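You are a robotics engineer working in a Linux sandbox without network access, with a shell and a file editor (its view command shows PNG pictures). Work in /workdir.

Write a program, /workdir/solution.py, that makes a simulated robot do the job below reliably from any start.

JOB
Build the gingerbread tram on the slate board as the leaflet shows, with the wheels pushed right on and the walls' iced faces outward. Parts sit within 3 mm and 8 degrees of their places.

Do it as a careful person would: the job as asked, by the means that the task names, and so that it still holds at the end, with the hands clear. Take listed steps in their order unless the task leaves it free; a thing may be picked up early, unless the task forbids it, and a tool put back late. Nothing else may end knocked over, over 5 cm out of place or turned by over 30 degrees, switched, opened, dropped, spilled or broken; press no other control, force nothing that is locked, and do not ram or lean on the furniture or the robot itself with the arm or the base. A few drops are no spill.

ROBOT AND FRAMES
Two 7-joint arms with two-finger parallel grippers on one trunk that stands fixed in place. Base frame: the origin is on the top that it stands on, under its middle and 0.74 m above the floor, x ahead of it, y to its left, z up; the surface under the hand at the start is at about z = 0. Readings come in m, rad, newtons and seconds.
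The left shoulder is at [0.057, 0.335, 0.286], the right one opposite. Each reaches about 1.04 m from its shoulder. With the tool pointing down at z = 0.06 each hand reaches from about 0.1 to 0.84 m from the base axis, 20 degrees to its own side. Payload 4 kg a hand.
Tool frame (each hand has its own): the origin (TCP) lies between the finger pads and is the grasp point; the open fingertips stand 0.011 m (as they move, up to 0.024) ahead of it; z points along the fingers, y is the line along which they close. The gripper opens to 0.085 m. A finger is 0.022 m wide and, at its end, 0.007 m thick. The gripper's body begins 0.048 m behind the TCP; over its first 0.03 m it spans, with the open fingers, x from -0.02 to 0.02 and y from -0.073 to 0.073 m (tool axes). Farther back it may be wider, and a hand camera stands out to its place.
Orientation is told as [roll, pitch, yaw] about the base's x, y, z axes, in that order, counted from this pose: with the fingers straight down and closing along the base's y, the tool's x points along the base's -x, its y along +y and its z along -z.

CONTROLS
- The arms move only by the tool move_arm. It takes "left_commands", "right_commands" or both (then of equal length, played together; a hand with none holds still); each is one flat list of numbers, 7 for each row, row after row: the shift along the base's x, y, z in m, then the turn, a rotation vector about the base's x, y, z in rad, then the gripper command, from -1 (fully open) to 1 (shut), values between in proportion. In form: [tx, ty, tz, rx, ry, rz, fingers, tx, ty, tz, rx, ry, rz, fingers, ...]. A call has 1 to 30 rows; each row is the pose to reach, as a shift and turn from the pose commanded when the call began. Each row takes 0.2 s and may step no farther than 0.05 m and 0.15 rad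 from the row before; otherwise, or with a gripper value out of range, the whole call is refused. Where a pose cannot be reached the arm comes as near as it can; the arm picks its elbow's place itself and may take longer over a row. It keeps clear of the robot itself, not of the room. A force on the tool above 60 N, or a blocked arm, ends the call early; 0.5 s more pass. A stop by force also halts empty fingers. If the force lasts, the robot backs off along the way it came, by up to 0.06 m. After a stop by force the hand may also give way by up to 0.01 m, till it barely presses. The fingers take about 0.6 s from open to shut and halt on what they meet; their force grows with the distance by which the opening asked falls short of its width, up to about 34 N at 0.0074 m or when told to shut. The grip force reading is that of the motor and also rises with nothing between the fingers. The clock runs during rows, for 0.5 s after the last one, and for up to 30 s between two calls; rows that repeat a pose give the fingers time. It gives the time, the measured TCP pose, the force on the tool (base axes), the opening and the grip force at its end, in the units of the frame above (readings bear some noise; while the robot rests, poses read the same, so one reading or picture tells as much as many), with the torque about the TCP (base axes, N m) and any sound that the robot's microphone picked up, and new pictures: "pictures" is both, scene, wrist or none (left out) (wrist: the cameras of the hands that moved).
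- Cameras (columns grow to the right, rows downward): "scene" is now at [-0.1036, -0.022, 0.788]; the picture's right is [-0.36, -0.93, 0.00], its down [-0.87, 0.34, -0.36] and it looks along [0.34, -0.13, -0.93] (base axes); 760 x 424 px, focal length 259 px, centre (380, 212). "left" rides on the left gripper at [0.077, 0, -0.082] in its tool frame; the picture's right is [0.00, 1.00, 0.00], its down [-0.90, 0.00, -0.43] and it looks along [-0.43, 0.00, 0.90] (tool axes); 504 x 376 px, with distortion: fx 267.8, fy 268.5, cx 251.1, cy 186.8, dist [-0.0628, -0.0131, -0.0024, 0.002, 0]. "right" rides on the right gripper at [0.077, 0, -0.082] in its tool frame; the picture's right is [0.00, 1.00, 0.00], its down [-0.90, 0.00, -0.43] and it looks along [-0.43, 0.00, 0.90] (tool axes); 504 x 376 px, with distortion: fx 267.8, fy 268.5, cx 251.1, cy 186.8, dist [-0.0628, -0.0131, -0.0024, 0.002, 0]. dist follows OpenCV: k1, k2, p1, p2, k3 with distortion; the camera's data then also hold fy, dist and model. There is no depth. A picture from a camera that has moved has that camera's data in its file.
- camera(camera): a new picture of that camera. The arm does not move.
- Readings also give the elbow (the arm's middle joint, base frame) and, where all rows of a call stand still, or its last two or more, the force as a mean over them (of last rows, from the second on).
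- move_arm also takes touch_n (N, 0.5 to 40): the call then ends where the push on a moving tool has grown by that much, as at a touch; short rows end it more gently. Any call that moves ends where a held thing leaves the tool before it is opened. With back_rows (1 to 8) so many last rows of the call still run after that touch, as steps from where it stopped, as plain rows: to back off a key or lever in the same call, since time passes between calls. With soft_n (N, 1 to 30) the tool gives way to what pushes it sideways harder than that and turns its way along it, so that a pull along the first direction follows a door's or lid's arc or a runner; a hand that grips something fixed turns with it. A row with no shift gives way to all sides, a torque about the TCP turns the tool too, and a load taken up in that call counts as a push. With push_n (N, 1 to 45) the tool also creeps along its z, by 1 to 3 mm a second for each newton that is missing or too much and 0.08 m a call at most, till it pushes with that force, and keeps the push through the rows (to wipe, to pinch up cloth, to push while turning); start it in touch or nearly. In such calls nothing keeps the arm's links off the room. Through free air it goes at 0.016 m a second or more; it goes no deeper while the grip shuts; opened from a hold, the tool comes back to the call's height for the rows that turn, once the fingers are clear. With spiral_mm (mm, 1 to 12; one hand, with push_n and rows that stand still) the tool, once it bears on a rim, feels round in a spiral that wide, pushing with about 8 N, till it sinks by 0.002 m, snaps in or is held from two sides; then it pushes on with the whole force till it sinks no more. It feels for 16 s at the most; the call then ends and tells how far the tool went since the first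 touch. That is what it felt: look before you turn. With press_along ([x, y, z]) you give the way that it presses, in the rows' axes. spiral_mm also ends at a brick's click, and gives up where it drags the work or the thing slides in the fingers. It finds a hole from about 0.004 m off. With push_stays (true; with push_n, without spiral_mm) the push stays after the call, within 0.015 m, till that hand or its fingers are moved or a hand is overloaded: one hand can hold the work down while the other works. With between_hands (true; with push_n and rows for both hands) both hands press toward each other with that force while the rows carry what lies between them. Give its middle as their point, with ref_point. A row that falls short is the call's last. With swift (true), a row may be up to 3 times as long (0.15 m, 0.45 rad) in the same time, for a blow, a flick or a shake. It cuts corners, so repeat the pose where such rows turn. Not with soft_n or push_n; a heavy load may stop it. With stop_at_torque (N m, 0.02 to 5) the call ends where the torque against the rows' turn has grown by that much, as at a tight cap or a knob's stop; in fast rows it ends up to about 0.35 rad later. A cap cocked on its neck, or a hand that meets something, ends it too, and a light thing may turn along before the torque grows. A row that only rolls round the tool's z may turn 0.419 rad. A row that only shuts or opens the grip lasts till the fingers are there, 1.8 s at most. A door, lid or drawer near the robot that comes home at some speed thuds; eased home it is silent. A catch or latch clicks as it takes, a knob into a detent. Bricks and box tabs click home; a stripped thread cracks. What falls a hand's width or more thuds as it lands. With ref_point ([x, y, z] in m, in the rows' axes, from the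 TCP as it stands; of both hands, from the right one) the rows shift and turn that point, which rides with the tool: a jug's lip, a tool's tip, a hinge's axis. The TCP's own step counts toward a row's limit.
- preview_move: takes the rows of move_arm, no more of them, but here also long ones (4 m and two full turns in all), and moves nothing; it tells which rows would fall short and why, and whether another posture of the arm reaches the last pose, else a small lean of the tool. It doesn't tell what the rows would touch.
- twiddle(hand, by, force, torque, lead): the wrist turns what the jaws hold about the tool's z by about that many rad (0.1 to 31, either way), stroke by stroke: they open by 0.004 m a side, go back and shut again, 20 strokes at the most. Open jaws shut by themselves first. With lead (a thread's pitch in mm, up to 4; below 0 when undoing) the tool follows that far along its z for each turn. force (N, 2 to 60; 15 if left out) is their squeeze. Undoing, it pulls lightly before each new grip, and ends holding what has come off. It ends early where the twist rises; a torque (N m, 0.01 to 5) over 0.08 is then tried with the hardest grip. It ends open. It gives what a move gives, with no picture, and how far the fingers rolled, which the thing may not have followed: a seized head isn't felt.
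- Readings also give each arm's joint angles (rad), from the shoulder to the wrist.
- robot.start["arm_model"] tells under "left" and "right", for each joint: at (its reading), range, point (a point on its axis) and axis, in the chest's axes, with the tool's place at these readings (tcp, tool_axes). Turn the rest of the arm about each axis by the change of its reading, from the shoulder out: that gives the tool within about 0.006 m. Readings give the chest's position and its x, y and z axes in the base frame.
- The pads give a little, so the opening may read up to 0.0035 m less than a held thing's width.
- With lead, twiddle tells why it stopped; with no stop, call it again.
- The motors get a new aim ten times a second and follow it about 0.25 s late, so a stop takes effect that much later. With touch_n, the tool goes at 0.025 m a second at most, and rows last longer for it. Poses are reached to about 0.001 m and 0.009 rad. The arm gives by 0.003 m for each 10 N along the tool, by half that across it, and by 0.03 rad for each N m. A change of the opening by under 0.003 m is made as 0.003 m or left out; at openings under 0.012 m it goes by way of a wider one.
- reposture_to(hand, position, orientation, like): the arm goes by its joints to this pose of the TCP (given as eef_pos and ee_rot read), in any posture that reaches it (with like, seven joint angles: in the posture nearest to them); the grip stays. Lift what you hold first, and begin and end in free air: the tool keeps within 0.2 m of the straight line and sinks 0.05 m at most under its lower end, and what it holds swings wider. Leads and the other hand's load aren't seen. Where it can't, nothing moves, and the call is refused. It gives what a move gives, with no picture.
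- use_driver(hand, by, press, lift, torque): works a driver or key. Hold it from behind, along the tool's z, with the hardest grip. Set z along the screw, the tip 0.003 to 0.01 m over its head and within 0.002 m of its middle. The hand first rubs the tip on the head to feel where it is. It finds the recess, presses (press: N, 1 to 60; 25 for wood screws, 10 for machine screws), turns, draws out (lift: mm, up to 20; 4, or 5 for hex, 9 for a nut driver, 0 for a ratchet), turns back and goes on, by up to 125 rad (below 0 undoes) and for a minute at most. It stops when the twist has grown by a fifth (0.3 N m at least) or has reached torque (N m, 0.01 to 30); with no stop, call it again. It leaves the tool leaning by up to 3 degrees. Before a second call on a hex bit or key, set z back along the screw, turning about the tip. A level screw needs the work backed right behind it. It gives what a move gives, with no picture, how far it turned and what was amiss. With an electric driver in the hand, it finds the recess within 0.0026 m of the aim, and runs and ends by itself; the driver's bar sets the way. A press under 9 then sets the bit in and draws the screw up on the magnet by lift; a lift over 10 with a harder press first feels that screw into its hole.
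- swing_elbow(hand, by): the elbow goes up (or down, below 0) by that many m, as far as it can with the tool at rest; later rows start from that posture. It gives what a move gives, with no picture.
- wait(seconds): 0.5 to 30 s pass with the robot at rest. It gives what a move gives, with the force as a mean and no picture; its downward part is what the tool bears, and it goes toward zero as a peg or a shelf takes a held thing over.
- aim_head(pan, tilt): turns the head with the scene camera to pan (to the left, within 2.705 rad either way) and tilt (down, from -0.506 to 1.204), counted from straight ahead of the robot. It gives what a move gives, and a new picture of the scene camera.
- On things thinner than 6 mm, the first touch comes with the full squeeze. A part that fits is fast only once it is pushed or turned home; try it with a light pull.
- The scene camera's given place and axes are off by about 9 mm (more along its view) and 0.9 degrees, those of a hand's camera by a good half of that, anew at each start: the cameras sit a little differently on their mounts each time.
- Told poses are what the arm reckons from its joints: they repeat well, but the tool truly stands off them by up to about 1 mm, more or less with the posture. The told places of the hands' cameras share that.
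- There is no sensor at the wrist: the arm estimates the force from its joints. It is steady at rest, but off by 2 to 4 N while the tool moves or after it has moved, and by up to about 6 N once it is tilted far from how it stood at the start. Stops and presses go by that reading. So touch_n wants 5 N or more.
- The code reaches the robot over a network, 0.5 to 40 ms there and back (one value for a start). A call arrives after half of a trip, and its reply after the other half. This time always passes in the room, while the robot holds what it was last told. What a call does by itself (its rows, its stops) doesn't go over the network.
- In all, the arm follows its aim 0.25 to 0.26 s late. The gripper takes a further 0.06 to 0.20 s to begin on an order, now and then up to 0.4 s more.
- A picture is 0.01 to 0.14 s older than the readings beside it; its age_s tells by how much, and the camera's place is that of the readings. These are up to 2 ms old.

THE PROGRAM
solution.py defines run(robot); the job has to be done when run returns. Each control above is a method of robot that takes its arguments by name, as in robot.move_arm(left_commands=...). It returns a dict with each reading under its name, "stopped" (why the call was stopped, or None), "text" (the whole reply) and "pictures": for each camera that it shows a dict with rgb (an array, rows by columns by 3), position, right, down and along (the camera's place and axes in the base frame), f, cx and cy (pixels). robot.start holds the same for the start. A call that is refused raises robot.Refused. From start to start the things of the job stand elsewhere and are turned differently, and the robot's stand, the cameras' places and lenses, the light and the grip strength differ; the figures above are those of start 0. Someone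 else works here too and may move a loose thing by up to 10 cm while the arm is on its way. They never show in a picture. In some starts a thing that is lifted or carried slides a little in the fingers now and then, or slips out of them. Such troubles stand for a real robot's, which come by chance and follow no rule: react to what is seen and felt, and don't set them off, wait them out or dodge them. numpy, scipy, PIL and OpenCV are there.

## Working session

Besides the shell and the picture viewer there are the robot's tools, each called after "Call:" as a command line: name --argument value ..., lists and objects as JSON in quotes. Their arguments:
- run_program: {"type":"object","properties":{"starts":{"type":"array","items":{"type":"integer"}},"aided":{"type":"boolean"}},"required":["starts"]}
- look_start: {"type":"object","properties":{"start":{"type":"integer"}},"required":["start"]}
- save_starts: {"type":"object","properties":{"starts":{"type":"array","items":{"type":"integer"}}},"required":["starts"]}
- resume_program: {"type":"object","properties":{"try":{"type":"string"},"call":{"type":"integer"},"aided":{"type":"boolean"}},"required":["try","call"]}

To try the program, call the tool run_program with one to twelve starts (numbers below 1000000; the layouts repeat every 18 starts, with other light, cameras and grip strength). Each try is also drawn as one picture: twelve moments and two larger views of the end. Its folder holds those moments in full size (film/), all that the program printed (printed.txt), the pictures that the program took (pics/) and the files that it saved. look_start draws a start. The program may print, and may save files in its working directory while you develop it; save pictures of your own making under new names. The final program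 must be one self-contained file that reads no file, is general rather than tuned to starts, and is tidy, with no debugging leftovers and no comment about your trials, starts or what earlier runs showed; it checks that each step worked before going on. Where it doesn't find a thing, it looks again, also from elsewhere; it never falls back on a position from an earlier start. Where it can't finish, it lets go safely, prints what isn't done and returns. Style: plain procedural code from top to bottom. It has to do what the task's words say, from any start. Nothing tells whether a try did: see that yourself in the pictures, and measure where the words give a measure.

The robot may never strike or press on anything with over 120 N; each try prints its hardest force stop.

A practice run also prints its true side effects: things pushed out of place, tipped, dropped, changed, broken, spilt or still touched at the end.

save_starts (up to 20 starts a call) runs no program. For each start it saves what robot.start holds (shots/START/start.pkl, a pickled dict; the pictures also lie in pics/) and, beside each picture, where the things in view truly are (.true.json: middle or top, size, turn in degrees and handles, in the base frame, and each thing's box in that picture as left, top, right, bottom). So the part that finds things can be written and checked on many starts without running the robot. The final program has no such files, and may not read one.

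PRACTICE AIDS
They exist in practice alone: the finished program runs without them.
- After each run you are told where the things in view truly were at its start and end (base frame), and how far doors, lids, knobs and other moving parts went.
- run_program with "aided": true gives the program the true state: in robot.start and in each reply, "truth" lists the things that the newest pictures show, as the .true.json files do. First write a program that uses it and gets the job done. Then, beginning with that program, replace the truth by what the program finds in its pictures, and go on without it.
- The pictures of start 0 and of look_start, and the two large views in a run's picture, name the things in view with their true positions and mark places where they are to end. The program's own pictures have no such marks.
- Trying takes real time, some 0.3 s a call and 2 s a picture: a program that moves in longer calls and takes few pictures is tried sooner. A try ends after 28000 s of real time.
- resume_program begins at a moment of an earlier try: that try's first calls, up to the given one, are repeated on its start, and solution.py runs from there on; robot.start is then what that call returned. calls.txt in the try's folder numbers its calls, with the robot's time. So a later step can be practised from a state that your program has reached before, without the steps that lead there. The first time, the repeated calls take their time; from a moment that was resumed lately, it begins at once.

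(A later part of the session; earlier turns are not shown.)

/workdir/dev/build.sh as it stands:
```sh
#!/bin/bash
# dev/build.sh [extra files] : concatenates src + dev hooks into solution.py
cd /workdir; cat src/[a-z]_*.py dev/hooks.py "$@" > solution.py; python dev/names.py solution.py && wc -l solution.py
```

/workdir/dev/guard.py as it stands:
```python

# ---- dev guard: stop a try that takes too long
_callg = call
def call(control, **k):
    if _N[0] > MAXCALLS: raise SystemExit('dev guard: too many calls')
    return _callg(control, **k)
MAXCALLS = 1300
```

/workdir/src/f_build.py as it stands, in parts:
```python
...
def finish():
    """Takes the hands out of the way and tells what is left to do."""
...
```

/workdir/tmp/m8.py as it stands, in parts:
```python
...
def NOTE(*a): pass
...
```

```bash
cd /workdir; cat src/d_move.py; cat src/e_world.py | head -200
```

```text
# ---------------------------------------------------------------- the arms

HANDS = ('left', 'right')
SIDE = {'left': 1, 'right': -1}
UP = np.array([0.0, 0.0, 1.0])
TRAVEL_HEIGHT = 0.27
FULLY_OPEN = 0.085
NOW = {}
AIM = {}
OPENING = {hand: FULLY_OPEN for hand in HANDS}
MOUNT = {camera: np.eye(4) for camera in (*HANDS, 'scene')}


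class Trouble(Exception):
    """A step has not worked."""


class Refusal(Trouble):
    """The robot has refused a call, and nothing has moved."""


class Unseen(Trouble):
    """A search of the whole table has not found a thing."""


def call(control, **arguments):
    try:
        NOW.update(getattr(NOW['robot'], control)(**arguments))
    except NOW['robot'].Refused as refusal:
        raise Refusal(str(refusal))
    return NOW.get('stopped')


def other(hand):
    return HANDS[hand == 'left']


def tool(hand):
    roll, pitch, yaw = NOW[hand + '_ee_rot']
    return frame(*NOW[hand + '_eef_pos'], yaw, pitch, roll) @ DOWN


def shifted(pose, shift):
    return frame(*shift) @ pose


def way_between(start, goal):
    """Shift and rotation vector from one pose to another, in the base's axes."""
    return np.r_[goal[:3, 3] - start[:3, 3], Rotation.from_matrix(goal[:3, :3] @ start[:3, :3].T).as_rotvec()]


def arm_at(hand, joints):
    """The places of the joints and the pose of the tool at these joint angles."""
    arm = NOW['arm_model'][hand]
    pose, points = frame(*NOW['chest position']), []
    for angle, rest, point, axis in zip(joints, arm['at'], arm['point'], arm['axis']):
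        turn = nudge([0, 0, 0, *np.multiply(axis, angle - rest)])
        turn[:3, 3] = point - turn[:3, :3] @ point
        points.append(place(pose, point))
        pose = pose @ turn
    end = frame(*arm['tcp'])
    end[:3, :3] = np.transpose(arm['tool_axes'])
    return np.array(points), pose @ end


def posture(hand, goal):
    """Joint angles for a tool pose, elbow up and away from the joints' ends, and how awkward they are (over 1: no use)."""
    arm = NOW['arm_model'][hand]
    limits = np.transpose(arm['range']) + np.outer(BOTH, [0.2, 0.1, 0.2, 0.07, 0.2, 0.1, 0.25])
    x, y = goal[:2, 3] - 0.3 * goal[:2, 2] - arm['point'][0][:2]
    bearing = SIDE[hand] * np.arctan2(y, x)
    seed = [-bearing, 0.6, 0, 1.6, 0, 0.9, wrap(np.pi + bearing - SIDE[hand] * yaw_of(goal @ DOWN))]

    def faults(joints):
        return np.r_[way_between(arm_at(hand, joints)[1], goal) * ([400] * 3 + [150] * 3), 0.4 * joints[[2, 4]]]

    best = least_squares(faults, np.clip(seed, limits[0] + 0.01, limits[1] - 0.01), bounds=limits, max_nfev=25, ftol=1e-3)
    points = arm_at(hand, best.x)[0]
    links = np.vstack([np.linspace(points[3], points[5], 12), np.linspace(points[5], goal[:3, 3] - 0.08 * goal[:3, 2], 8)])
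    return best.x, norm(best.fun) + max(0, 0.13 - norm(links[:, :2] + np.outer(links[:, 2], [0.08, 0])).min()) * 40


def rows_through(hand, goals, step):
    """Rows from the commanded pose straight through the goals, with one more to come to rest."""
    ways = [np.zeros(6)]
    for goal in goals:
        way = way_between(AIM[hand], goal)
        count = max(norm((way - ways[-1])[:3]) / step, norm((way - ways[-1])[3:]) / 0.13)
        ways += list(np.linspace(ways[-1], way, int(min(count, 28 // len(goals) - 1)) + 2)[1:])
    fingers = 1 - 2 * OPENING[hand] / FULLY_OPEN
    return {hand + '_commands': [float(value) for way in ways[1:] + ways[-1:] for value in (*way, fingers)]}


def move(hand, *goals, step=0.04, **options):
    """Moves the tool and keeps track of the commanded pose. Gives the reason for a stop, if any."""
    start, line = AIM[hand], (goals[-1] - AIM[hand])[:3, 3]
    stopped = call('move_arm', **rows_through(hand, goals, step), **options)
    AIM[hand] = goals[-1]
    if stopped and 'touch_n' in options:
        AIM[hand] = shifted(goals[-1], line * ((tool(hand) - start)[:3, 3] @ line / (line @ line) - 1))
    if 'push_n' in options or norm((tool(hand) - AIM[hand])[:3, 3]) > (3 * MM if stopped else 15 * MM):
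        AIM[hand] = tool(hand)
    return stopped


def go(hand, *goals, **options):
    """A move through free air that has to arrive."""
    for _ in range(2):
        stopped = move(hand, *goals, **options)
        left = way_between(tool(hand), goals[-1])
        if stopped:
            raise Trouble(stopped)
        if norm(left[:3]) < 2 * MM and norm(left[3:]) < 0.025:
            return
        NOTE('short', left / MM)
        AIM[hand], goals = tool(hand), goals[-1:]
    raise Trouble('a pose was not reached')


def set_fingers(hand, opening):
    OPENING[hand] = np.clip(opening, 0, FULLY_OPEN)
    move(hand, AIM[hand])
    return NOW[hand + '_grip_width']


def holding(hand):
    """Whether something keeps the fingers from the opening that they were asked for."""
    return NOW[hand + '_grip_width'] > OPENING[hand] + 1.5 * MM or NOW[hand + '_finger_force'] > 5


def raised(pose, height):
    return shifted(pose, UP * max(height - pose[2, 3], 0))


def above(pose, height):
    return shifted(pose, UP * height)


def behind(pose, distance, aside=0.0):
    """The tool pose drawn back along the fingers, and moved along the line on which they close."""
    return pose @ frame(y=aside, z=-distance)


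def tilt(pose):
    return np.arccos(np.clip(-pose[2, 2], -1, 1))


def reposture(hand, goal):
    """Goes by the joints over to above the goal. False if the arm finds no way."""
    high = raised(goal, TRAVEL_HEIGHT)
    yaw = yaw_of(high @ DOWN)
    lean = frame(yaw=-yaw) @ high @ DOWN
    try:
        stopped = call('reposture_to', hand=hand, position=high[:3, 3].tolist(), like=posture(hand, goal)[0].tolist(),
                       orientation=[*np.arctan2(-lean[[1, 2], [2, 0]], lean[[1, 0], [1, 0]]).tolist(), float(yaw)])
    except Refusal:
        return False
    AIM[hand] = tool(hand) if stopped else high
    if stopped:
        raise Trouble(stopped)
    return True


def preview(hand, *goals):
    call('preview_move', **rows_through(hand, goals, 0.1))
    if 'fall short' in NOW['text']:
        NOTE('preview', NOW['text'][:200])
        raise Refusal(f'the {hand} arm cannot get there')


# ---------------------------------------------------------------- where things are

NOWHERE = frame(9.0)
HALF_TURN = at(yaw=180)
TABLE_SPOTS = [(x, s * y) for x, y in ((0.42, 0.2), (0.15, 0.15), (0.28, 0.48)) for s in BOTH]
SOLID, POSE, CARRIER = {'table': SURROUNDINGS}, {'table': NOWHERE}, {}
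for stand, (stand_solid, contents) in STANDING.items():
    SOLID.update({stand: stand_solid, **{name: solid for name, (solid, _) in contents.items()}})
    POSE.update({stand: NOWHERE, **{name: NOWHERE @ own for name, (_, own) in contents.items()}})
    CARRIER.update({name: stand for name in contents})

# How far a fit may stray from its guess: three shifts, then three turns.
ROUGHLY = [15 * MM, 15 * MM, 3 * MM, 0.008, 0.008, 0.15]
ON_TABLE = [3 * MM, 3 * MM, 1.5 * MM, 0.004, 0.004, 0.03]
SLIGHTLY = [0.6 * MM] * 3 + [0.003, 0.003, 0.004]
SHOVED = [4 * MM, 4 * MM, 0.4 * MM, 0.002, 0.002, 0.03]
SEATED = [1 * MM, 1 * MM, 0.5 * MM, 0.02, 0.02, 0.02]
PINCHED = [0.6 * MM, 1.2 * MM, 0.6 * MM, 0.004, 0.01, 0.004]
SLIDING = [2.5 * MM, 0.7 * MM, 3 * MM, 0.004, 0.08, 0.004]
TUMBLED = [10 * MM] * 3 + [0.2] * 3


def lost(name):
    return POSE[name][0, 3] > NOWHERE[0, 3] / 2


def load_of(carrier):
    return [name for name in CARRIER if CARRIER[name] == carrier]


def group(name):
    """The thing that stands on the table with this one in it, followed by all that it carries."""
    root = CARRIER.get(name, name)
    return [root] + load_of(root)


def as_rigid(names):
    return [(SOLID[name], inv(POSE[names[0]]) @ POSE[name]) for name in names]


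def all_but(names):
    return [(SOLID[name], POSE[name]) for name in POSE if name not in names and CARRIER.get(name) not in HANDS]


def put(names, pose):
    """Notes that the first of these things is at this pose, and the others with it."""
    change = pose @ inv(POSE[names[0]])
    POSE.update({name: change @ POSE[name] for name in names})


def least_gap(centres, radii, bodies):
    """The least gap between a heap of balls and the bodies, the robot or the table; below 0 where they overlap."""
    def near(points, box):
        return norm(points - points.clip(box['low'], box['high'])) < radii + 0.01

    gaps = list(centres[:, 2] - radii)
    for solid, pose in [*bodies, (ROBOT_POSTS, np.eye(4))]:
        own = place(inv(pose), centres)
        for p in solid['prisms'] if near(own, solid).any() else ():
            for u, v, w, radius in np.c_[own[:, p['axes']], radii][near(own[:, p['axes']], p)]:
                beside = -cv2.pointPolygonTest(p['start'].astype(np.float32), (u, v), True)
                beyond = max(p['low'][2] - w, w - p['high'][2])
                gaps.append((np.hypot(beside, beyond) if min(beside, beyond) > 0 else max(beside, beyond)) - radius)
    return min(gaps)


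def clearance(pose, opening, bodies, load=()):
    """The least gap around the hand and its load."""
    gap, tip = opening / 2 / MM, fingertip_lead(opening) / MM
    balls = [(x, s * (gap + r), tip - back, r) for s in BOTH for back, r in ((4, 4), (12, 6), (22, 7), (32, 7))
             for x in (r - 11, 0, 11 - r)]
    balls += [(x, s * (gap + y), tip - 0.5, 0.5) for s in BOTH for x in (-10.5, 10.5) for y in (0.5, 6.5)]
    balls += [(0, s * y, z, r) for s in BOTH for y, z, r in ((gap + 16, tip - 48, 16), (52, -66, 22), (18, -68, 20))]
    balls += [(0, 0, -115, 48), (0, 0, -175, 48), (80, 0, -88, 25), (55, 0, -100, 22)]
    balls = np.array(balls + [(*corner / MM, 5) for name in load for corner in corners([(SOLID[name], POSE[name])])]) * MM
    return least_gap(place(pose, balls[:, :3]), balls[:, 3], bodies)


def awkwardness(hand, pose):
    """How hard it is for the hand to come down to this pose (over 1: no use)."""
    return max(posture(hand, p)[1] for p in (pose, raised(pose, TRAVEL_HEIGHT)))


def free_pose(hand, pose):
    """Whether the hand can take this pose, with room around it and its load."""
    return clearance(pose, FULLY_OPEN, all_but([]), load_of(hand)) > 0.003 and awkwardness(hand, pose) < 1


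def clear_way(hand, goal):
    """Whether the hand and its load pass well over everything on their way by the joints to above the goal."""
    stages = np.linspace(NOW[hand + '_joint angles'], posture(hand, raised(goal, TRAVEL_HEIGHT))[0], 24)[1:-1]
    return all(clearance(above(arm_at(hand, joints)[1], -0.015), FULLY_OPEN, all_but([]), load_of(hand)) > 0 for joints in stages)


def swing(hand, goal):
    """Goes up and over to above the goal; if need be, by way of a pose in front of the shoulder, and on in stages."""
    if tool(hand)[2, 3] < TRAVEL_HEIGHT - 0.02 and move(hand, raised(AIM[hand], TRAVEL_HEIGHT)):
        raise Trouble(NOW['stopped'])
    NOTE('swing', hand, clear_way(hand, goal))
    if not (clear_way(hand, goal) and reposture(hand, goal)):
        NOTE('detour')
        reposture(hand, frame(0.4, SIDE[hand] * 0.2, 0.36, -SIDE[hand] * 0.5) @ DOWN)
        if not reposture(hand, goal):
            NOTE('detour by rows')
            stages = np.linspace(NOW[hand + '_joint angles'], posture(hand, goal)[0], 5)[1:-1]
            for stage in [*(arm_at(hand, joints)[1] for joints in stages), goal]:
                preview(hand, raised(stage, TRAVEL_HEIGHT))
                go(hand, raised(stage, TRAVEL_HEIGHT))


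def park(hand):
    spot = frame(0.25, SIDE[hand] * 0.6, 0.36, -SIDE[hand] * 1.2) @ DOWN
    if norm(tool(hand)[:3, 3] - spot[:3, 3]) > 0.03:
        swing(hand, spot)


def travel(hand, goal, *later):
    """Takes the hand to the goal, in a posture from which it can go on to the later poses."""
    park(other(hand))
    swing(hand, goal)
    preview(hand, goal, *later)
    if goal[2, 3] < TRAVEL_HEIGHT:
        go(hand, goal)


def lookouts(hand, pose, distance, asides):
    """Those of the poses behind and beside this one that the hand can take."""
    poses = [behind(pose, distance, aside) for aside in asides]
    return [p for p in poses if free_pose(hand, p)] or [behind(pose, distance)]


def look(hand):
    """A picture from the hand's camera, in which the fingers and what they hold are known to be in the way."""
    call('camera', camera=hand)
    view = make_view(NOW['pictures'][hand], MOUNT[hand])
    view['hand'], view['tool'] = hand, tool(hand)
    view['hidden'] = [(SOLID[name], tool(h) @ POSE[name]) for h in HANDS for name in load_of(h)]
    view['hidden'] += [(gripper(NOW[h + '_grip_width']), tool(h)) for h in HANDS] + [(WRIST, tool(other(hand)))]
    return view


def looking_at(point, yaw, height, lean):
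    """The upright tool pose whose camera is at this height and sees the point at this angle from straight down."""
    return frame(*point[:2], 0, yaw) @ frame(0.077 - height * np.tan(lean), 0, height - 0.082) @ DOWN


def look_down_at(point, height=0.38):
    """A picture of a point on the table from above, with the hand that gets there most easily."""
    options = []
    for hand, turn, lean in itertools.product(HANDS, np.radians(range(0, 360, 45)), (0.3, 0.55)):
        yaw = wrap(yaw_of(POSE['board']) + turn)
        goal = looking_at(point, yaw, height, lean)
        cost = 0.1 * abs(yaw) + 0.5 * abs(np.sin(turn)) + 4 * lean - SIDE[hand] * point[1] + len(load_of(hand))
        if clearance(goal, FULLY_OPEN, all_but([]), load_of(hand)) > 0.008:
            options.append((cost + awkwardness(hand, goal), hand, goal))
    for _, hand, goal in sorted(options, key=lambda option: option[0])[:4]:
        try:
            travel(hand, goal)
        except Refusal:
            continue
        if not load_of(hand):
            set_fingers(hand, FULLY_OPEN)
        return look(hand)
    raise Trouble('no hand gets there')


def fit(views, names, spread, reaches=(4, 2, 2), guess=None):
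    """Fits the pose of these things as one. The spread counts along level axes."""
    guess = POSE[names[0]] if guess is None else guess
    level = frame(*guess[:3, 3], yaw_of(guess))
    found = refine(views, moved(as_rigid(names), inv(level) @ guess), level, spread, all_but(names), reaches)
    return dict(found, pose=found['pose'] @ inv(level) @ guess)


def merit(found):
    return found['count'] * found['share']


def shows(views, names, pose):
    """Whether the colours in the pictures bear out that these things are at this pose."""
    share = favour(views, moved(as_rigid(names), pose), [], all_but(names))
    NOTE('  shows', names[0], share)
    return share > 0.6


def convincing(views, names, found):
    """Whether the fit's edges are there in plenty, or most of them and the colours too, and it isn't a known twin."""
    if any(solid is SOLID[names[0]] and norm((pose - found['pose'])[:3, 3]) < 8 * MM for solid, pose in all_but(names)):
        return False
    if found['share'] > 0.85 and found['count'] >= 60 or found['share'] > 0.65 and found['count'] >= 200:
        return True
    return found['share'] > 0.5 and found['count'] >= 10 and shows(views, names, found['pose'])


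def spot(view, names, last, radius):
    """Finds things that were at the last pose, and may have been shifted and turned since. Gives their fit, or None."""
    best = fit([view], names, ROUGHLY, (8, 4, 2, 2), last)
    if best['share'] < 0.7 or best['count'] < 15:
```

```bash
cd /workdir; sed -n 200,380p src/e_world.py; awk 'length>130 {print FILENAME": "FNR": "length}' src/*.py
```

```text
    if best['share'] < 0.7 or best['count'] < 15:
        attitude = frame(*-last[:2, 3]) @ last
        rest = dict(view, hidden=view['hidden'] + all_but(names))
        for _, pose in search(rest, moved(as_rigid(names), attitude), last[:2, 3], radius, np.radians(range(-90, 90, 10)))[:4]:
            best = max(best, fit([view], names, ROUGHLY, (10, 6, 3, 2), pose @ attitude), key=merit)
    NOTE('  spot', names[0], as_six(inv(last) @ best['pose']) / MM, best['share'], best['count'])
    return best if convincing([view], names, best) else None


def set_right(view, board_as_seen):
    """The view with its camera moved so that it shows the board where the board is known to be."""
    change = POSE['board'] @ inv(board_as_seen)
    return dict(view, camera=change @ view['camera'], hidden=moved(view['hidden'], change))


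def look_from_head():
    """A picture of the whole table, set right by the board once that is known."""
    for hand in HANDS:
        park(hand)
    call('aim_head', pan=0.0, tilt=1.08)
    view = make_view(NOW['pictures']['scene'], np.eye(4))
    found = None if lost('board') else spot(view, group('board'), POSE['board'], 0.04)
    return set_right(view, found['pose']) if found else view


def new_views(points, seen):
    """A new picture of each of these points that a hand can get to."""
    for point in points:
        try:
            seen.append(look_down_at(point))
        except Trouble as trouble:
            print(f'No picture from there: {trouble}')
            continue
        yield seen[-1]


def close_views(points, seen):
    """The two nearest pictures by the hands that show these points; then a new one."""
    clear = [view for view in seen if 'tool' in view and within(view, project(view, points)).all()
             and np.isinf(cast(view['hidden'], view['camera'][:3, 3], points - view['camera'][:3, 3])[0]).all()]
    yield from sorted(clear, key=lambda view: norm(view['camera'][:3, 3] - points.mean(0)))[:2]
    yield from new_views([points.mean(0)], seen)


def overviews(seen):
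    """Pictures of the table to search in: the head's, then the hands'. The head's is kept first among the seen ones."""
    if not seen:
        seen.append(look_from_head())
    yield seen[0]
    yield from new_views(TABLE_SPOTS, seen)


def find(name, seen):
    """Searches the whole table for a thing that stands on it, and makes sure of it with a hand's camera."""
    names = group(name)
    put(names, NOWHERE)
    two_faced = 'wall' in name or name == 'board' and len(names) > 1
    yaws = np.radians(range(-30, 31, 6) if name == 'leaflet' else range(0, 360 if two_faced else 180, 12))
    for overview in overviews(seen):
        for score, guess in search_table(dict(overview, hidden=overview['hidden'] + all_but(names)), as_rigid(names), yaws):
            NOTE('guess', name, float(score), guess[:2, 3] / MM)
            for view in [overview] if name == 'leaflet' else close_views(corners(moved(as_rigid(names), guess)), seen):
                fits = [spot(view, names, guess @ turn, 0.05) for turn in (np.eye(4), HALF_TURN)[:1 + two_faced]]
                best = max(filter(None, fits), key=merit, default=None)
                if best and best['share'] > 0.65:
                    put(names, best['pose'])
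                    return
    raise Unseen(f'the {name} is nowhere to be seen')


def look_around(point, height):
    """Pictures of a point from above and from the corners around it, compared with all that is known to be there."""
    views = []
    try:
        views.append(look_down_at(point, height))
        hand = views[0]['hand']
        middle = AIM[hand]
        for ahead, aside in ((0.2, 0.4), (-0.3, 0.4), (-0.3, -0.4), (0.2, -0.4)):
            corner = middle @ frame(ahead * height, aside * height)
            if all(free_pose(hand, shifted(corner, k * (AIM[hand] - corner)[:3, 3])) for k in (0, 0.33, 0.67)):
                if move(hand, corner):
                    raise Trouble(NOW['stopped'])
                views.append(look(hand))
    except Trouble as trouble:
        print(f'No picture from there: {trouble}')
    SHOW('around', views)
    return [with_gains(view, all_but([])) for view in views]


def fit_fallen(views, name, point):
    """Fits the part, in whatever attitude, around this point. Gives the fit that accounts best for the pictures, or None."""
    def judged(guess):
        found = fit(views, [name], TUMBLED, (5, 3, 2, 2), guess)
        pose = found['pose'][None]
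        return dict(found, gain=gain(views, surface, pose[:, :3, :3], pose[:, :3, 3])[0] * found['share'] ** 0.5)

    solid, surface = SOLID[name], skin(SOLID[name])
    middle = frame(*(solid['low'] + solid['high']) / 2)
    fits = [judged(guess) for guess in tumble(views, solid, point)[:10]]
    best = max(fits, key=lambda found: found['gain'])
    fits += [judged(best['pose'] @ middle @ at(yaw=yaw, roll=roll) @ inv(middle)) for yaw in (0, 180) for roll in (0, 180)]
    best = max(fits, key=lambda found: found['gain'])
    NOTE('fallen', name, (round(best['share'], 2), best['count']), place(best['pose'] @ middle, [0, 0, 0]) / MM, 'up', best['pose'][2, :3], [(round(f['share'], 2), int(f['gain'] * 1e4)) for f in fits])
    return best if best['count'] >= 30 and convincing(views, [name], best) else None


def find_fallen(name, near):
    """Searches for a part that may lie anywhere and anyhow, beginning near this point."""
    for centre in [near, *TABLE_SPOTS]:
        for point in strays(look_around(centre, 0.38), SOLID[name], centre, 0.25):
            views = look_around(point, point[2] + 0.25)
            SHOW(name + ' close', views)
            for closer in strays(views, SOLID[name], point, 0.12)[:1]:
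                found = fit_fallen(views, name, closer)
                if found:
                    POSE[name] = found['pose']
                    SHOW(name + ' fallen', views)
                    return
    raise Unseen(f'the {name} is nowhere to be seen')


def calibrate(hand):
    """Learns how the hand's camera sits on its mount from pictures of the board, taken from several sides."""
    views, edges = [], []
    for yaw, height, lean, aside in ((-1.5, 0.36, 0.25, 0), (-0.1, 0.26, 0.4, 0.1),
                                     (1.3, 0.26, 0.25, 0), (-2.9, 0.26, 0.4, -0.1)):
        centred = looking_at(POSE['board'][:3, 3], SIDE[hand] * yaw, height, lean)
        travel(hand, lookouts(hand, centred, 0, (SIDE[hand] * aside, -SIDE[hand] * aside))[0])
        view = look(hand)
        found = spot(view, ['board'], POSE['board'], 0.12)
        if found is None:
            raise Trouble('the board is not where it was seen')
        found = fit([view], ['board'], [5 * MM] * 3 + [0.03] * 3, guess=found['pose'])
        views.append(view)
        edges.append(match_edges(view, BOARD, found['pose'], view['hidden'], 2))
        POSE['board'] = frame(*found['pose'][:2, 3], 0, yaw_of(found['pose']))

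    def errors(x):
        return np.concatenate([misfit(view, found, POSE['board'] @ nudge(x[6:]), view['told'] @ nudge(x[:6]))
                               for view, found in zip(views, edges)])

    x, spread = np.zeros(12), np.array([6 * MM] * 3 + [0.012] * 3 + [20 * MM, 20 * MM, 0.02 * MM, 0.001, 0.001, 0.1])
    for tolerance in (20, 1.5):
        x = solve(errors, np.concatenate([found['weight'] for found in edges]), x, spread, tolerance)
    NOTE('calibrate', hand, x / MM, np.median(np.abs(errors(x))), len(errors(x)))
    if np.mean(np.abs(errors(x)) < 1.5) < 0.85:
        raise Trouble('the pictures of the board disagree')
    MOUNT[hand] = nudge(x[:6])
    POSE['board'] = POSE['board'] @ nudge(x[6:])
    return [dict(view, camera=view['told'] @ MOUNT[hand]) for view in views]


def survey():
    """Sets both hands' cameras right and finds the things on the table."""
    seen, waiting = [], list(HANDS)
    for _ in range(6):
        try:
            if lost('board'):
                find('board', [])
            while waiting:
                seen += calibrate(waiting[0])
                waiting.pop(0)
            seen.insert(0, look_from_head())
            break
        except Trouble as trouble:
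            print(f'Looking again: {trouble}')
            POSE['board'] = NOWHERE
    else:
        raise Trouble('the cameras could not be set right')
    for name in list(STANDING)[1:]:
        try:
            find(name, seen)
        except Trouble as trouble:
            print(f'Left for later: {trouble}')
    POSE['table'] = table_pose(seen[0])
    SHOW('survey', seen)
src/e_world.py: 302: 201
src/f_build.py: 193: 132
src/f_build.py: 328: 150
```

```bash
cd /workdir; python - <<'E'
p='src/f_build.py'; s=open(p).read()
s=s.replace("""    except Trouble as trouble:
        print(f'Stopping: {trouble}')
    finish()""","""    except Exception as trouble:
        NOTE('STOP', __import__('traceback').format_exc())
        print(f'Stopping: {trouble}')
    finish()""")
open(p,'w').write(s)
E
dev/build.sh dev/guard.py; cp -r src tmp/src_051
```

```text
unused: []
1932 solution.py
```

Call:
run_program --starts '[158,159,160,161,162,163,164,165,166,167,168,169]'

```text
start 158: the program ran to its end; ended at 1094 s after 536 calls; force stops 0; side effects: none; picture: runs/051_start158/film.png
truly, at the start (base frame, m): slate board middle [0.301, 0.105, 0.03], turned -89.0 degrees; chocolate wheel middle [0.276, 0.364, 0.02], turned -99.0 degrees; chocolate wheel middle [0.326, 0.356, 0.02], turned -99.0 degrees; chocolate wheel middle [0.266, 0.294, 0.02], turned -99.0 degrees; chocolate wheel middle [0.315, 0.287, 0.02], turned -99.0 degrees; gingerbread floor middle [0.09, -0.174, 0.012], turned 164.0 degrees; gingerbread end wall middle [0.451, 0.306, 0.053], turned -100.0 degrees; gingerbread end wall middle [0.431, 0.187, 0.053], turned -100.0 degrees; gingerbread side wall middle [0.405, -0.206, 0.036], turned -106.0 degrees; gingerbread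 side wall middle [0.455, -0.22, 0.036], turned -106.0 degrees; gingerbread roof middle [0.282, -0.127, 0.01], turned -100.0 degrees; marzipan sign middle [0.169, 0.095, 0.009], turned 117.0 degrees; marzipan sign middle [0.402, -0.018, 0.009], turned 54.0 degrees; chocolate pantograph middle [0.255, 0.485, 0.033], turned -101.0 degrees; biscuit holder middle [0.441, 0.246, 0.011], turned -100.0 degrees; biscuit holder middle [0.296, 0.325, 0.006], turned -99.0 degrees
truly, at the end (base frame, m): slate board middle [0.303, 0.105, 0.03], turned -89.0 degrees; chocolate wheel middle [0.283, 0.073, 0.03], turned -89.0 degrees; chocolate wheel middle [0.322, 0.074, 0.03], turned 91.0 degrees; gingerbread floor middle [0.303, 0.105, 0.058], turned -89.0 degrees; gingerbread end wall middle [0.302, 0.176, 0.087], turned -179.0 degrees; gingerbread end wall middle [0.304, 0.036, 0.087], turned 1.0 degrees; gingerbread side wall middle [0.28, 0.105, 0.086], turned -89.0 degrees; gingerbread side wall middle [0.326, 0.106, 0.086], turned 91.0 degrees; gingerbread roof middle [0.303, 0.105, 0.126], turned -89.0 degrees; marzipan sign middle [0.302, 0.175, 0.131], turned 1.0 degrees; marzipan sign middle [0.304, 0.036, 0.131], turned 1.0 degrees; chocolate pantograph middle [0.303, 0.105, 0.149], turned 91.0 degrees; biscuit holder middle [0.255, 0.485, 0.01], turned -100.0 degrees
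The tram is built.

start 159: the program ran to its end; ended at 1067 s after 493 calls; force stops 0; side effects: none; picture: runs/051_start159/film.png
truly, at the start (base frame, m): slate board middle [0.362, -0.038, 0.03], turned -85.0 degrees; chocolate wheel middle [0.25, 0.225, 0.02], turned -120.0 degrees; chocolate wheel middle [0.293, 0.2, 0.02], turned -120.0 degrees; chocolate wheel middle [0.215, 0.164, 0.02], turned -120.0 degrees; chocolate wheel middle [0.259, 0.14, 0.02], turned -120.0 degrees; gingerbread floor middle [0.184, -0.136, 0.012], turned -112.0 degrees; gingerbread end wall middle [0.401, 0.283, 0.053], turned -64.0 degrees; gingerbread end wall middle [0.455, 0.176, 0.053], turned -64.0 degrees; gingerbread side wall middle [0.444, -0.32, 0.036], turned -105.0 degrees; gingerbread side wall middle [0.495, -0.333, 0.036], turned -105.0 degrees; gingerbread roof middle [0.325, -0.331, 0.01], turned -100.0 degrees; marzipan sign middle [0.174, 0.004, 0.009], turned 34.0 degrees; marzipan sign middle [0.471, -0.089, 0.009], turned 51.0 degrees; chocolate pantograph middle [0.307, 0.343, 0.033], turned -58.0 degrees; biscuit holder middle [0.47, -0.326, 0.01], turned -105.0 degrees; biscuit holder middle [0.428, 0.229, 0.011], turned -64.0 degrees
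truly, at the end (base frame, m): slate board middle [0.362, -0.038, 0.03], turned -85.0 degrees; chocolate wheel middle [0.34, -0.008, 0.03], turned 95.0 degrees; chocolate wheel middle [0.345, -0.072, 0.03], turned -85.0 degrees; gingerbread floor middle [0.362, -0.039, 0.058], turned 94.0 degrees; gingerbread end wall middle [0.357, 0.031, 0.087], turned -176.0 degrees; gingerbread end wall middle [0.368, -0.108, 0.087], turned 4.0 degrees; gingerbread side wall middle [0.34, -0.04, 0.086], turned -86.0 degrees; gingerbread side wall middle [0.385, -0.037, 0.086], turned 94.0 degrees; gingerbread roof middle [0.363, -0.039, 0.126], turned 95.0 degrees; marzipan sign middle [0.358, 0.031, 0.131], turned -176.0 degrees; marzipan sign middle [0.368, -0.108, 0.131], turned 5.0 degrees; chocolate pantograph middle [0.363, -0.038, 0.149], turned 94.0 degrees; biscuit holder middle [0.307, 0.342, 0.01], turned -58.0 degrees
The tram is built.

start 160: the program ran to its end; ended at 1158 s after 541 calls; force stops 0; side effects: none; picture: runs/051_start160/film.png
truly, at the start (base frame, m): slate board middle [0.433, 0.042, 0.03], turned -1.0 degrees; chocolate wheel middle [0.26, 0.31, 0.02], turned -90.0 degrees; chocolate wheel middle [0.31, 0.31, 0.02], turned -90.0 degrees; chocolate wheel middle [0.26, 0.24, 0.02], turned -90.0 degrees; chocolate wheel middle [0.31, 0.24, 0.02], turned -90.0 degrees; gingerbread floor middle [0.224, -0.104, 0.012], turned -95.0 degrees; gingerbread end wall middle [0.449, 0.279, 0.053], turned -121.0 degrees; gingerbread end wall middle [0.388, 0.176, 0.053], turned -121.0 degrees; gingerbread side wall middle [0.475, -0.158, 0.036], turned -79.0 degrees; gingerbread side wall middle [0.526, -0.149, 0.036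], turned -79.0 degrees; gingerbread roof middle [0.364, -0.342, 0.01], turned 88.0 degrees; marzipan sign middle [0.245, 0.121, 0.009], turned -19.0 degrees; chocolate pantograph middle [0.208, 0.419, 0.033], turned -114.0 degrees; biscuit holder middle [0.5, -0.154, 0.01], turned -79.0 degrees; leaflet middle [0.694, 0.014, 0.133], turned -90.0 degrees; biscuit holder middle [0.418, 0.228, 0.011], turned -121.0 degrees
truly, at the end (base frame, m): slate board middle [0.433, 0.042, 0.03], turned -1.0 degrees; chocolate wheel middle [0.465, 0.022, 0.03], turned 179.0 degrees; chocolate wheel middle [0.401, 0.023, 0.031], turned 180.0 degrees; gingerbread floor middle [0.433, 0.042, 0.058], turned 180.0 degrees; gingerbread end wall middle [0.503, 0.042, 0.087], turned 90.0 degrees; gingerbread end wall middle [0.363, 0.043, 0.087], turned -90.0 degrees; gingerbread side wall middle [0.433, 0.066, 0.086], turned 180.0 degrees; gingerbread side wall middle [0.433, 0.02, 0.086], turned -1.0 degrees; gingerbread roof middle [0.433, 0.042, 0.126], turned 180.0 degrees; marzipan sign middle [0.503, 0.042, 0.131], turned -90.0 degrees; marzipan sign middle [0.363, 0.043, 0.131], turned -90.0 degrees; chocolate pantograph middle [0.434, 0.043, 0.149], turned 180.0 degrees; biscuit holder middle [0.208, 0.419, 0.01], turned -114.0 degrees
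The tram is built.

start 161: the program ran to its end; ended at 998 s after 501 calls; force stops 0; side effects: none; picture: runs/051_start161/film.png
truly, at the start (base frame, m): slate board middle [0.387, 0.065, 0.03], turned -24.0 degrees; chocolate wheel middle [0.184, 0.305, 0.02], turned -99.0 degrees; chocolate wheel middle [0.234, 0.297, 0.02], turned -99.0 degrees; chocolate wheel middle [0.173, 0.236, 0.02], turned -99.0 degrees; chocolate wheel middle [0.222, 0.228, 0.02], turned -99.0 degrees; gingerbread floor middle [0.1, -0.133, 0.012], turned -147.0 degrees; gingerbread end wall middle [0.399, 0.368, 0.053], turned -71.0 degrees; gingerbread end wall middle [0.438, 0.254, 0.053], turned -71.0 degrees; gingerbread side wall middle [0.461, -0.251, 0.036], turned -105.0 degrees; gingerbread side wall middle [0.511, -0.265, 0.036], turned -105.0 degrees; gingerbread roof middle [0.367, -0.218, 0.01], turned -95.0 degrees; marzipan sign middle [0.177, 0.02, 0.009], turned 114.0 degrees; marzipan sign middle [0.543, -0.117, 0.009], turned -99.0 degrees; chocolate pantograph middle [0.411, 0.46, 0.033], turned -95.0 degrees; biscuit holder middle [0.418, 0.311, 0.011], turned -71.0 degrees; leaflet middle [0.679, -0.042, 0.133], turned -91.0 degrees
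truly, at the end (base frame, m): slate board middle [0.387, 0.064, 0.03], turned -24.0 degrees; gingerbread floor middle [0.387, 0.064, 0.058], turned 156.0 degrees; gingerbread end wall middle [0.324, 0.094, 0.087], turned -114.0 degrees; gingerbread end wall middle [0.451, 0.036, 0.087], turned 66.0 degrees; gingerbread side wall middle [0.378, 0.044, 0.086], turned -24.0 degrees; gingerbread side wall middle [0.397, 0.086, 0.086], turned 155.0 degrees; gingerbread roof middle [0.387, 0.065, 0.126], turned -25.0 degrees; marzipan sign middle [0.324, 0.094, 0.131], turned -114.0 degrees; marzipan sign middle [0.452, 0.036, 0.131], turned 66.0 degrees; chocolate pantograph middle [0.387, 0.064, 0.149], turned 155.0 degrees; biscuit holder middle [0.411, 0.46, 0.01], turned -95.0 degrees
The tram is built.

start 162: the program ran to its end; ended at 1106 s after 518 calls; force stops 0; side effects: none; picture: runs/051_start162/film.png
truly, at the start (base frame, m): slate board middle [0.375, -0.054, 0.03], turned -84.0 degrees; chocolate wheel middle [0.173, 0.218, 0.02], turned -123.0 degrees; chocolate wheel middle [0.215, 0.191, 0.02], turned -123.0 degrees; chocolate wheel middle [0.135, 0.16, 0.02], turned -123.0 degrees; chocolate wheel middle [0.177, 0.132, 0.02], turned -123.0 degrees; gingerbread floor middle [0.234, -0.25, 0.012], turned -170.0 degrees; gingerbread end wall middle [0.393, 0.294, 0.053], turned -87.0 degrees; gingerbread end wall middle [0.399, 0.174, 0.053], turned -87.0 degrees; gingerbread side wall middle [0.481, -0.315, 0.036], turned -107.0 degrees; gingerbread side wall middle [0.53, -0.33, 0.036], turned -107.0 degrees; gingerbread roof middle [0.384, -0.282, 0.01], turned -88.0 degrees; marzipan sign middle [0.468, 0.118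, 0.009], turned 36.0 degrees; marzipan sign middle [0.231, -0.061, 0.009], turned -65.0 degrees; chocolate pantograph middle [0.316, 0.2, 0.033], turned -107.0 degrees; biscuit holder middle [0.396, 0.234, 0.011], turned -87.0 degrees; biscuit holder middle [0.316, 0.2, 0.01], turned -107.0 degrees
truly, at the end (base frame, m): slate board middle [0.374, -0.054, 0.03], turned -84.0 degrees; gingerbread floor middle [0.374, -0.054, 0.058], turned 96.0 degrees; gingerbread end wall middle [0.383, -0.124, 0.087], turned 6.0 degrees; gingerbread end wall middle [0.367, 0.016, 0.087], turned -174.0 degrees; gingerbread side wall middle [0.352, -0.056, 0.086], turned -83.0 degrees; gingerbread side wall middle [0.397, -0.051, 0.086], turned 97.0 degrees; gingerbread roof middle [0.375, -0.055, 0.126], turned 96.0 degrees; marzipan sign middle [0.383, -0.124, 0.131], turned -174.0 degrees; marzipan sign middle [0.367, 0.015, 0.131], turned -174.0 degrees; chocolate pantograph middle [0.376, -0.054, 0.149], turned -84.0 degrees
Trouble with the end wall 1: the end wall 1 has its iced face the other way
Trouble with the end wall 2: the end wall 2 has its iced face the other way
The tram is built.

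start 163: the program ran to its end; ended at 1035 s after 499 calls; force stops 0; side effects: none; picture: runs/051_start163/film.png
truly, at the start (base frame, m): slate board middle [0.379, 0.061, 0.03], turned -88.0 degrees; chocolate wheel middle [0.177, 0.246, 0.02], turned -103.0 degrees; chocolate wheel middle [0.226, 0.235, 0.02], turned -103.0 degrees; chocolate wheel middle [0.161, 0.178, 0.02], turned -103.0 degrees; chocolate wheel middle [0.21, 0.167, 0.02], turned -103.0 degrees; gingerbread floor middle [0.11, -0.084, 0.012], turned -80.0 degrees; gingerbread end wall middle [0.428, 0.363, 0.053], turned -104.0 degrees; gingerbread end wall middle [0.399, 0.246, 0.053], turned -104.0 degrees; gingerbread side wall middle [0.463, -0.245, 0.036], turned -77.0 degrees; gingerbread side wall middle [0.514, -0.233, 0.036], turned -77.0 degrees; gingerbread roof middle [0.31, -0.245, 0.01], turned -155.0 degrees; marzipan sign middle [0.277, -0.003, 0.009], turned -68.0 degrees; marzipan sign middle [0.197, 0.087, 0.009], turned -179.0 degrees; chocolate pantograph middle [0.232, 0.364, 0.033], turned -115.0 degrees; biscuit holder middle [0.414, 0.305, 0.011], turned -104.0 degrees; biscuit holder middle [0.488, -0.239, 0.01], turned -77.0 degrees
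truly, at the end (base frame, m): slate board middle [0.379, 0.061, 0.03], turned -89.0 degrees; chocolate wheel middle [0.359, 0.092, 0.03], turned 91.0 degrees; chocolate wheel middle [0.398, 0.093, 0.031], turned 91.0 degrees; chocolate wheel middle [0.36, 0.028, 0.03], turned -89.0 degrees; chocolate wheel middle [0.399, 0.029, 0.031], turned -89.0 degrees; gingerbread floor middle [0.379, 0.06, 0.058], turned 91.0 degrees; gingerbread end wall middle [0.377, 0.13, 0.087], turned -178.0 degrees; gingerbread end wall middle [0.38, -0.01, 0.087], turned 2.0 degrees; gingerbread side wall middle [0.356, 0.06, 0.086], turned -88.0 degrees; gingerbread side wall middle [0.402, 0.061, 0.086], turned 91.0 degrees; gingerbread roof middle [0.379, 0.06, 0.126], turned -89.0 degrees; marzipan sign middle [0.38, -0.01, 0.131], turned 1.0 degrees; marzipan sign middle [0.377, 0.13, 0.131], turned 1.0 degrees; chocolate pantograph middle [0.379, 0.06, 0.149], turned 91.0 degrees; biscuit holder middle [0.231, 0.365, 0.01], turned -115.0 degrees
The tram is built.

start 164: the program ran to its end; ended at 1051 s after 496 calls; force stops 0; side effects: none; picture: runs/051_start164/film.png
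truly, at the start (base frame, m): slate board middle [0.391, -0.077, 0.03], turned 132.0 degrees; chocolate wheel middle [0.23, 0.17, 0.02], turned -72.0 degrees; chocolate wheel middle [0.278, 0.185, 0.02], turned -72.0 degrees; chocolate wheel middle [0.251, 0.103, 0.02], turned -72.0 degrees; chocolate wheel middle [0.299, 0.118, 0.02], turned -72.0 degrees; gingerbread floor middle [0.192, -0.284, 0.012], turned -101.0 degrees; gingerbread end wall middle [0.409, 0.276, 0.053], turned -97.0 degrees; gingerbread end wall middle [0.394, 0.156, 0.053], turned -97.0 degrees; gingerbread side wall middle [0.482, -0.358, 0.036], turned -75.0 degrees; gingerbread side wall middle [0.533, -0.345, 0.036], turned -75.0 degrees; gingerbread roof middle [0.37, -0.445, 0.01], turned -90.0 degrees; marzipan sign middle [0.502, 0.097, 0.009], turned 126.0 degrees; marzipan sign middle [0.147, -0.024, 0.009], turned 49.0 degrees; chocolate pantograph middle [0.25, 0.34, 0.033], turned -53.0 degrees; biscuit holder middle [0.507, -0.352, 0.01], turned -75.0 degrees; biscuit holder middle [0.401, 0.216, 0.011], turned -97.0 degrees
truly, at the end (base frame, m): slate board middle [0.391, -0.077, 0.03], turned 132.0 degrees; chocolate wheel middle [0.384, -0.04, 0.031], turned -48.0 degrees; chocolate wheel middle [0.397, -0.114, 0.03], turned 132.0 degrees; chocolate wheel middle [0.427, -0.088, 0.031], turned -48.0 degrees; gingerbread floor middle [0.391, -0.077, 0.058], turned -48.0 degrees; gingerbread end wall middle [0.344, -0.024, 0.087], turned -138.0 degrees; gingerbread end wall middle [0.438, -0.129, 0.087], turned 42.0 degrees; gingerbread side wall middle [0.374, -0.092, 0.086], turned -49.0 degrees; gingerbread side wall middle [0.408, -0.062, 0.086], turned 132.0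 degrees; gingerbread roof middle [0.391, -0.077, 0.126], turned 132.0 degrees; marzipan sign middle [0.438, -0.129, 0.131], turned -138.0 degrees; marzipan sign middle [0.344, -0.024, 0.131], turned -138.0 degrees; chocolate pantograph middle [0.392, -0.077, 0.149], turned -49.0 degrees; biscuit holder middle [0.25, 0.339, 0.01], turned -53.0 degrees
The tram is built.

start 165: the program ran to its end; ended at 1078 s after 515 calls; force stops 0; side effects: none; picture: runs/051_start165/film.png
truly, at the start (base frame, m): slate board middle [0.273, -0.032, 0.03], turned -113.0 degrees; chocolate wheel middle [0.235, 0.229, 0.02], turned -96.0 degrees; chocolate wheel middle [0.285, 0.223, 0.02], turned -96.0 degrees; chocolate wheel middle [0.228, 0.159, 0.02], turned -96.0 degrees; chocolate wheel middle [0.278, 0.154, 0.02], turned -96.0 degrees; gingerbread floor middle [0.447, -0.064, 0.012], turned -100.0 degrees; gingerbread end wall middle [0.414, 0.345, 0.053], turned -110.0 degrees; gingerbread end wall middle [0.372, 0.232, 0.053], turned -110.0 degrees; gingerbread side wall middle [0.379, -0.328, 0.036], turned -94.0 degrees; gingerbread side wall middle [0.431, -0.331, 0.036], turned -94.0 degrees; gingerbread roof middle [0.222, -0.314, 0.01], turned -176.0 degrees; marzipan sign middle [0.133, 0.125, 0.009], turned -136.0 degrees; marzipan sign middle [0.069, -0.121, 0.009], turned -48.0 degrees; chocolate pantograph middle [0.151, 0.237, 0.033], turned -89.0 degrees; leaflet middle [0.629, -0.08, 0.133], turned -84.0 degrees; biscuit holder middle [0.393, 0.288, 0.011], turned -110.0 degrees
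truly, at the end (base frame, m): slate board middle [0.273, -0.032, 0.03], turned -113.0 degrees; chocolate wheel middle [0.267, 0.005, 0.03], turned 67.0 degrees; chocolate wheel middle [0.242, -0.054, 0.03], turned -113.0 degrees; gingerbread floor middle [0.273, -0.032, 0.058], turned 67.0 degrees; gingerbread end wall middle [0.3, 0.033, 0.087], turned 157.0 degrees; gingerbread end wall middle [0.246, -0.096, 0.087], turned -23.0 degrees; gingerbread side wall middle [0.252, -0.022, 0.086], turned -113.0 degrees; gingerbread roof middle [0.273, -0.032, 0.126], turned -113.0 degrees; marzipan sign middle [0.3, 0.033, 0.131], turned -23.0 degrees; marzipan sign middle [0.246, -0.096, 0.131], turned 157.0 degrees; chocolate pantograph middle [0.273, -0.031, 0.149], turned -113.0 degrees; toothpick cup middle [0.21, 0.895, 0.031], turned -90.0 degrees
The tram is built.

start 166: the program ran to its end; ended at 1231 s after 592 calls; force stops 0; side effects: none; picture: runs/051_start166/film.png
truly, at the start (base frame, m): slate board middle [0.379, 0.029, 0.03], turned -86.0 degrees; chocolate wheel middle [0.281, 0.298, 0.02], turned -113.0 degrees; chocolate wheel middle [0.327, 0.279, 0.02], turned -113.0 degrees; chocolate wheel middle [0.254, 0.233, 0.02], turned -113.0 degrees; chocolate wheel middle [0.3, 0.214, 0.02], turned -113.0 degrees; gingerbread floor middle [0.177, -0.216, 0.012], turned 11.0 degrees; gingerbread end wall middle [0.43, 0.378, 0.053], turned -104.0 degrees; gingerbread end wall middle [0.401, 0.262, 0.053], turned -104.0 degrees; gingerbread side wall middle [0.418, -0.246, 0.036], turned -87.0 degrees; gingerbread side wall middle [0.47, -0.243, 0.036], turned -87.0 degrees; gingerbread roof middle [0.345, -0.241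, 0.01], turned -95.0 degrees; marzipan sign middle [0.199, 0.158, 0.009], turned 90.0 degrees; marzipan sign middle [0.214, 0.101, 0.009], turned -117.0 degrees; chocolate pantograph middle [0.214, 0.406, 0.033], turned -108.0 degrees; biscuit holder middle [0.415, 0.32, 0.011], turned -104.0 degrees; biscuit holder middle [0.291, 0.256, 0.006], turned -113.0 degrees
truly, at the end (base frame, m): slate board middle [0.378, 0.029, 0.03], turned -86.0 degrees; chocolate wheel middle [0.396, 0.062, 0.03], turned -86.0 degrees; chocolate wheel middle [0.4, -0.001, 0.03], turned 94.0 degrees; gingerbread floor middle [0.379, 0.029, 0.058], turned 94.0 degrees; gingerbread end wall middle [0.374, 0.099, 0.087], turned -176.0 degrees; gingerbread end wall middle [0.383, -0.04, 0.087], turned 4.0 degrees; gingerbread side wall middle [0.356, 0.028, 0.086], turned -86.0 degrees; gingerbread side wall middle [0.402, 0.031, 0.086], turned 94.0 degrees; gingerbread roof middle [0.379, 0.03, 0.126], turned -86.0 degrees; marzipan sign middle [0.374, 0.1, 0.131], turned 3.0 degrees; marzipan sign middle [0.384, -0.039, 0.131], turned 4.0 degrees; chocolate pantograph middle [0.379, 0.03, 0.149], turned 94.0 degrees; biscuit holder middle [0.214, 0.406, 0.01], turned -108.0 degrees
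Trouble with the side wall 2: stopped in row 8 (right hand): the held thing left the tool; the commanded pose is now the measured one
Trouble with the side wall 2: the side wall 2 has slipped out of the fingers
Trouble with the sign 1: the sign 1 has been moved
Trouble with the sign 1: the sign 1 is not where it was seen
The tram is built.

start 167: the program ran to its end; ended at 1118 s after 530 calls; force stops 0; side effects: none; picture: runs/051_start167/film.png
truly, at the start (base frame, m): slate board middle [0.352, -0.162, 0.03], turned 9.0 degrees; chocolate wheel middle [0.211, 0.14, 0.02], turned -90.0 degrees; chocolate wheel middle [0.261, 0.141, 0.02], turned -90.0 degrees; chocolate wheel middle [0.211, 0.07, 0.02], turned -90.0 degrees; chocolate wheel middle [0.261, 0.071, 0.02], turned -90.0 degrees; gingerbread floor middle [0.091, -0.177, 0.012], turned -100.0 degrees; gingerbread end wall middle [0.406, 0.187, 0.053], turned -93.0 degrees; gingerbread end wall middle [0.4, 0.067, 0.053], turned -93.0 degrees; gingerbread side wall middle [0.506, -0.384, 0.036], turned -90.0 degrees; gingerbread side wall middle [0.558, -0.383, 0.036], turned -90.0 degrees; gingerbread roof middle [0.334, -0.403, 0.01], turned -107.0 degrees; marzipan sign middle [0.2, 0.256, 0.009], turned -141.0 degrees; marzipan sign middle [0.479, 0.024, 0.009], turned 79.0 degrees; chocolate pantograph middle [0.323, 0.124, 0.033], turned -97.0 degrees; biscuit holder middle [0.532, -0.383, 0.01], turned -90.0 degrees; leaflet middle [0.666, -0.022, 0.133], turned -87.0 degrees
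truly, at the end (base frame, m): slate board middle [0.352, -0.163, 0.03], turned 9.0 degrees; chocolate wheel middle [0.387, -0.178, 0.03], turned 8.0 degrees; gingerbread floor middle [0.352, -0.163, 0.058], turned 9.0 degrees; gingerbread end wall middle [0.421, -0.153, 0.087], turned 99.0 degrees; gingerbread end wall middle [0.283, -0.174, 0.087], turned -81.0 degrees; gingerbread side wall middle [0.349, -0.141, 0.086], turned -171.0 degrees; gingerbread side wall middle [0.356, -0.186, 0.086], turned 9.0 degrees; gingerbread roof middle [0.352, -0.163, 0.126], turned 9.0 degrees; marzipan sign middle [0.422, -0.152, 0.131], turned -81.0 degrees; marzipan sign middle [0.283, -0.174, 0.131], turned 99.0 degrees; chocolate pantograph middle [0.351, -0.164, 0.149], turned 9.0 degrees; toothpick cup middle [0.26, 0.795, 0.031], turned -90.0 degrees; salt shaker middle [0.31, 0.865, 0.035], turned -90.0 degrees
The tram is built.

start 168: the program ran to its end; ended at 1310 s after 600 calls; force stops 0; side effects: none; picture: runs/051_start168/film.png
truly, at the start (base frame, m): slate board middle [0.29, -0.032, 0.03], turned -92.0 degrees; chocolate wheel middle [0.145, 0.211, 0.02], turned -80.0 degrees; chocolate wheel middle [0.194, 0.219, 0.02], turned -80.0 degrees; chocolate wheel middle [0.157, 0.142, 0.02], turned -80.0 degrees; chocolate wheel middle [0.206, 0.15, 0.02], turned -80.0 degrees; gingerbread floor middle [0.107, -0.106, 0.012], turned 8.0 degrees; gingerbread end wall middle [0.291, 0.352, 0.053], turned -86.0 degrees; gingerbread end wall middle [0.3, 0.232, 0.053], turned -86.0 degrees; gingerbread side wall middle [0.391, -0.275, 0.036], turned -84.0 degrees; gingerbread side wall middle [0.443, -0.27, 0.036], turned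 -84.0 degrees; gingerbread roof middle [0.269, -0.285, 0.01], turned -97.0 degrees; marzipan sign middle [0.04, 0.142, 0.009], turned -149.0 degrees; marzipan sign middle [0.319, 0.142, 0.009], turned 72.0 degrees; chocolate pantograph middle [0.162, 0.317, 0.033], turned -66.0 degrees; leaflet middle [0.49, 0.087, 0.133], turned -94.0 degrees; biscuit holder middle [0.295, 0.292, 0.011], turned -86.0 degrees
truly, at the end (base frame, m): slate board middle [0.29, -0.032, 0.03], turned -92.0 degrees; chocolate wheel middle [0.271, 0.001, 0.03], turned -92.0 degrees; chocolate wheel middle [0.269, -0.063, 0.03], turned 88.0 degrees; gingerbread floor middle [0.29, -0.031, 0.058], turned -92.0 degrees; gingerbread end wall middle [0.288, -0.101, 0.087], turned -2.0 degrees; gingerbread end wall middle [0.293, 0.039, 0.087], turned 178.0 degrees; gingerbread side wall middle [0.267, -0.03, 0.086], turned -92.0 degrees; gingerbread side wall middle [0.313, -0.032, 0.086], turned 88.0 degrees; gingerbread roof middle [0.29, -0.031, 0.126], turned 88.0 degrees; marzipan sign middle [0.293, 0.039, 0.131], turned -2.0 degrees; marzipan sign middle [0.288, -0.101, 0.131], turned 178.0 degrees; chocolate pantograph middle [0.291, -0.031, 0.149], turned 88.0 degrees
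Trouble with the end wall 1: the end wall 1 has its iced face the other way
Trouble with the end wall 2: the end wall 2 has its iced face the other way
The tram is built.

start 169: the program ran to its end; ended at 1078 s after 487 calls; force stops 0; side effects: none; picture: runs/051_start169/film.png
truly, at the start (base frame, m): slate board middle [0.283, 0.033, 0.03], turned 1.0 degrees; chocolate wheel middle [0.187, 0.314, 0.02], turned -70.0 degrees; chocolate wheel middle [0.234, 0.331, 0.02], turned -70.0 degrees; chocolate wheel middle [0.211, 0.248, 0.02], turned -70.0 degrees; chocolate wheel middle [0.258, 0.265, 0.02], turned -70.0 degrees; gingerbread floor middle [0.057, -0.154, 0.012], turned 84.0 degrees; gingerbread end wall middle [0.365, 0.354, 0.053], turned -102.0 degrees; gingerbread end wall middle [0.34, 0.236, 0.053], turned -102.0 degrees; gingerbread side wall middle [0.305, -0.157, 0.036], turned -92.0 degrees; gingerbread side wall middle [0.357, -0.159, 0.036], turned -92.0 degrees; gingerbread roof middle [0.254, -0.364, 0.01], turned -24.0 degrees; marzipan sign middle [0.202, 0.152, 0.009], turned -143.0 degrees; marzipan sign middle [0.056, 0.086, 0.009], turned 92.0 degrees; chocolate pantograph middle [0.315, 0.453, 0.033], turned -64.0 degrees; biscuit holder middle [0.331, -0.158, 0.01], turned -92.0 degrees; leaflet middle [0.652, 0.11, 0.133], turned -93.0 degrees
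truly, at the end (base frame, m): slate board middle [0.284, 0.033, 0.03], turned 1.0 degrees; gingerbread floor middle [0.284, 0.032, 0.058], turned 1.0 degrees; gingerbread end wall middle [0.354, 0.033, 0.087], turned 91.0 degrees; gingerbread end wall middle [0.214, 0.032, 0.087], turned -89.0 degrees; gingerbread side wall middle [0.284, 0.056, 0.086], turned -179.0 degrees; gingerbread roof middle [0.284, 0.032, 0.126], turned -179.0 degrees; marzipan sign middle [0.354, 0.033, 0.131], turned 91.0 degrees; marzipan sign middle [0.214, 0.031, 0.131], turned 91.0 degrees; chocolate pantograph middle [0.284, 0.032, 0.149], turned -179.0 degrees; biscuit holder middle [0.316, 0.454, 0.01], turned -64.0 degrees
The tram is built.
```

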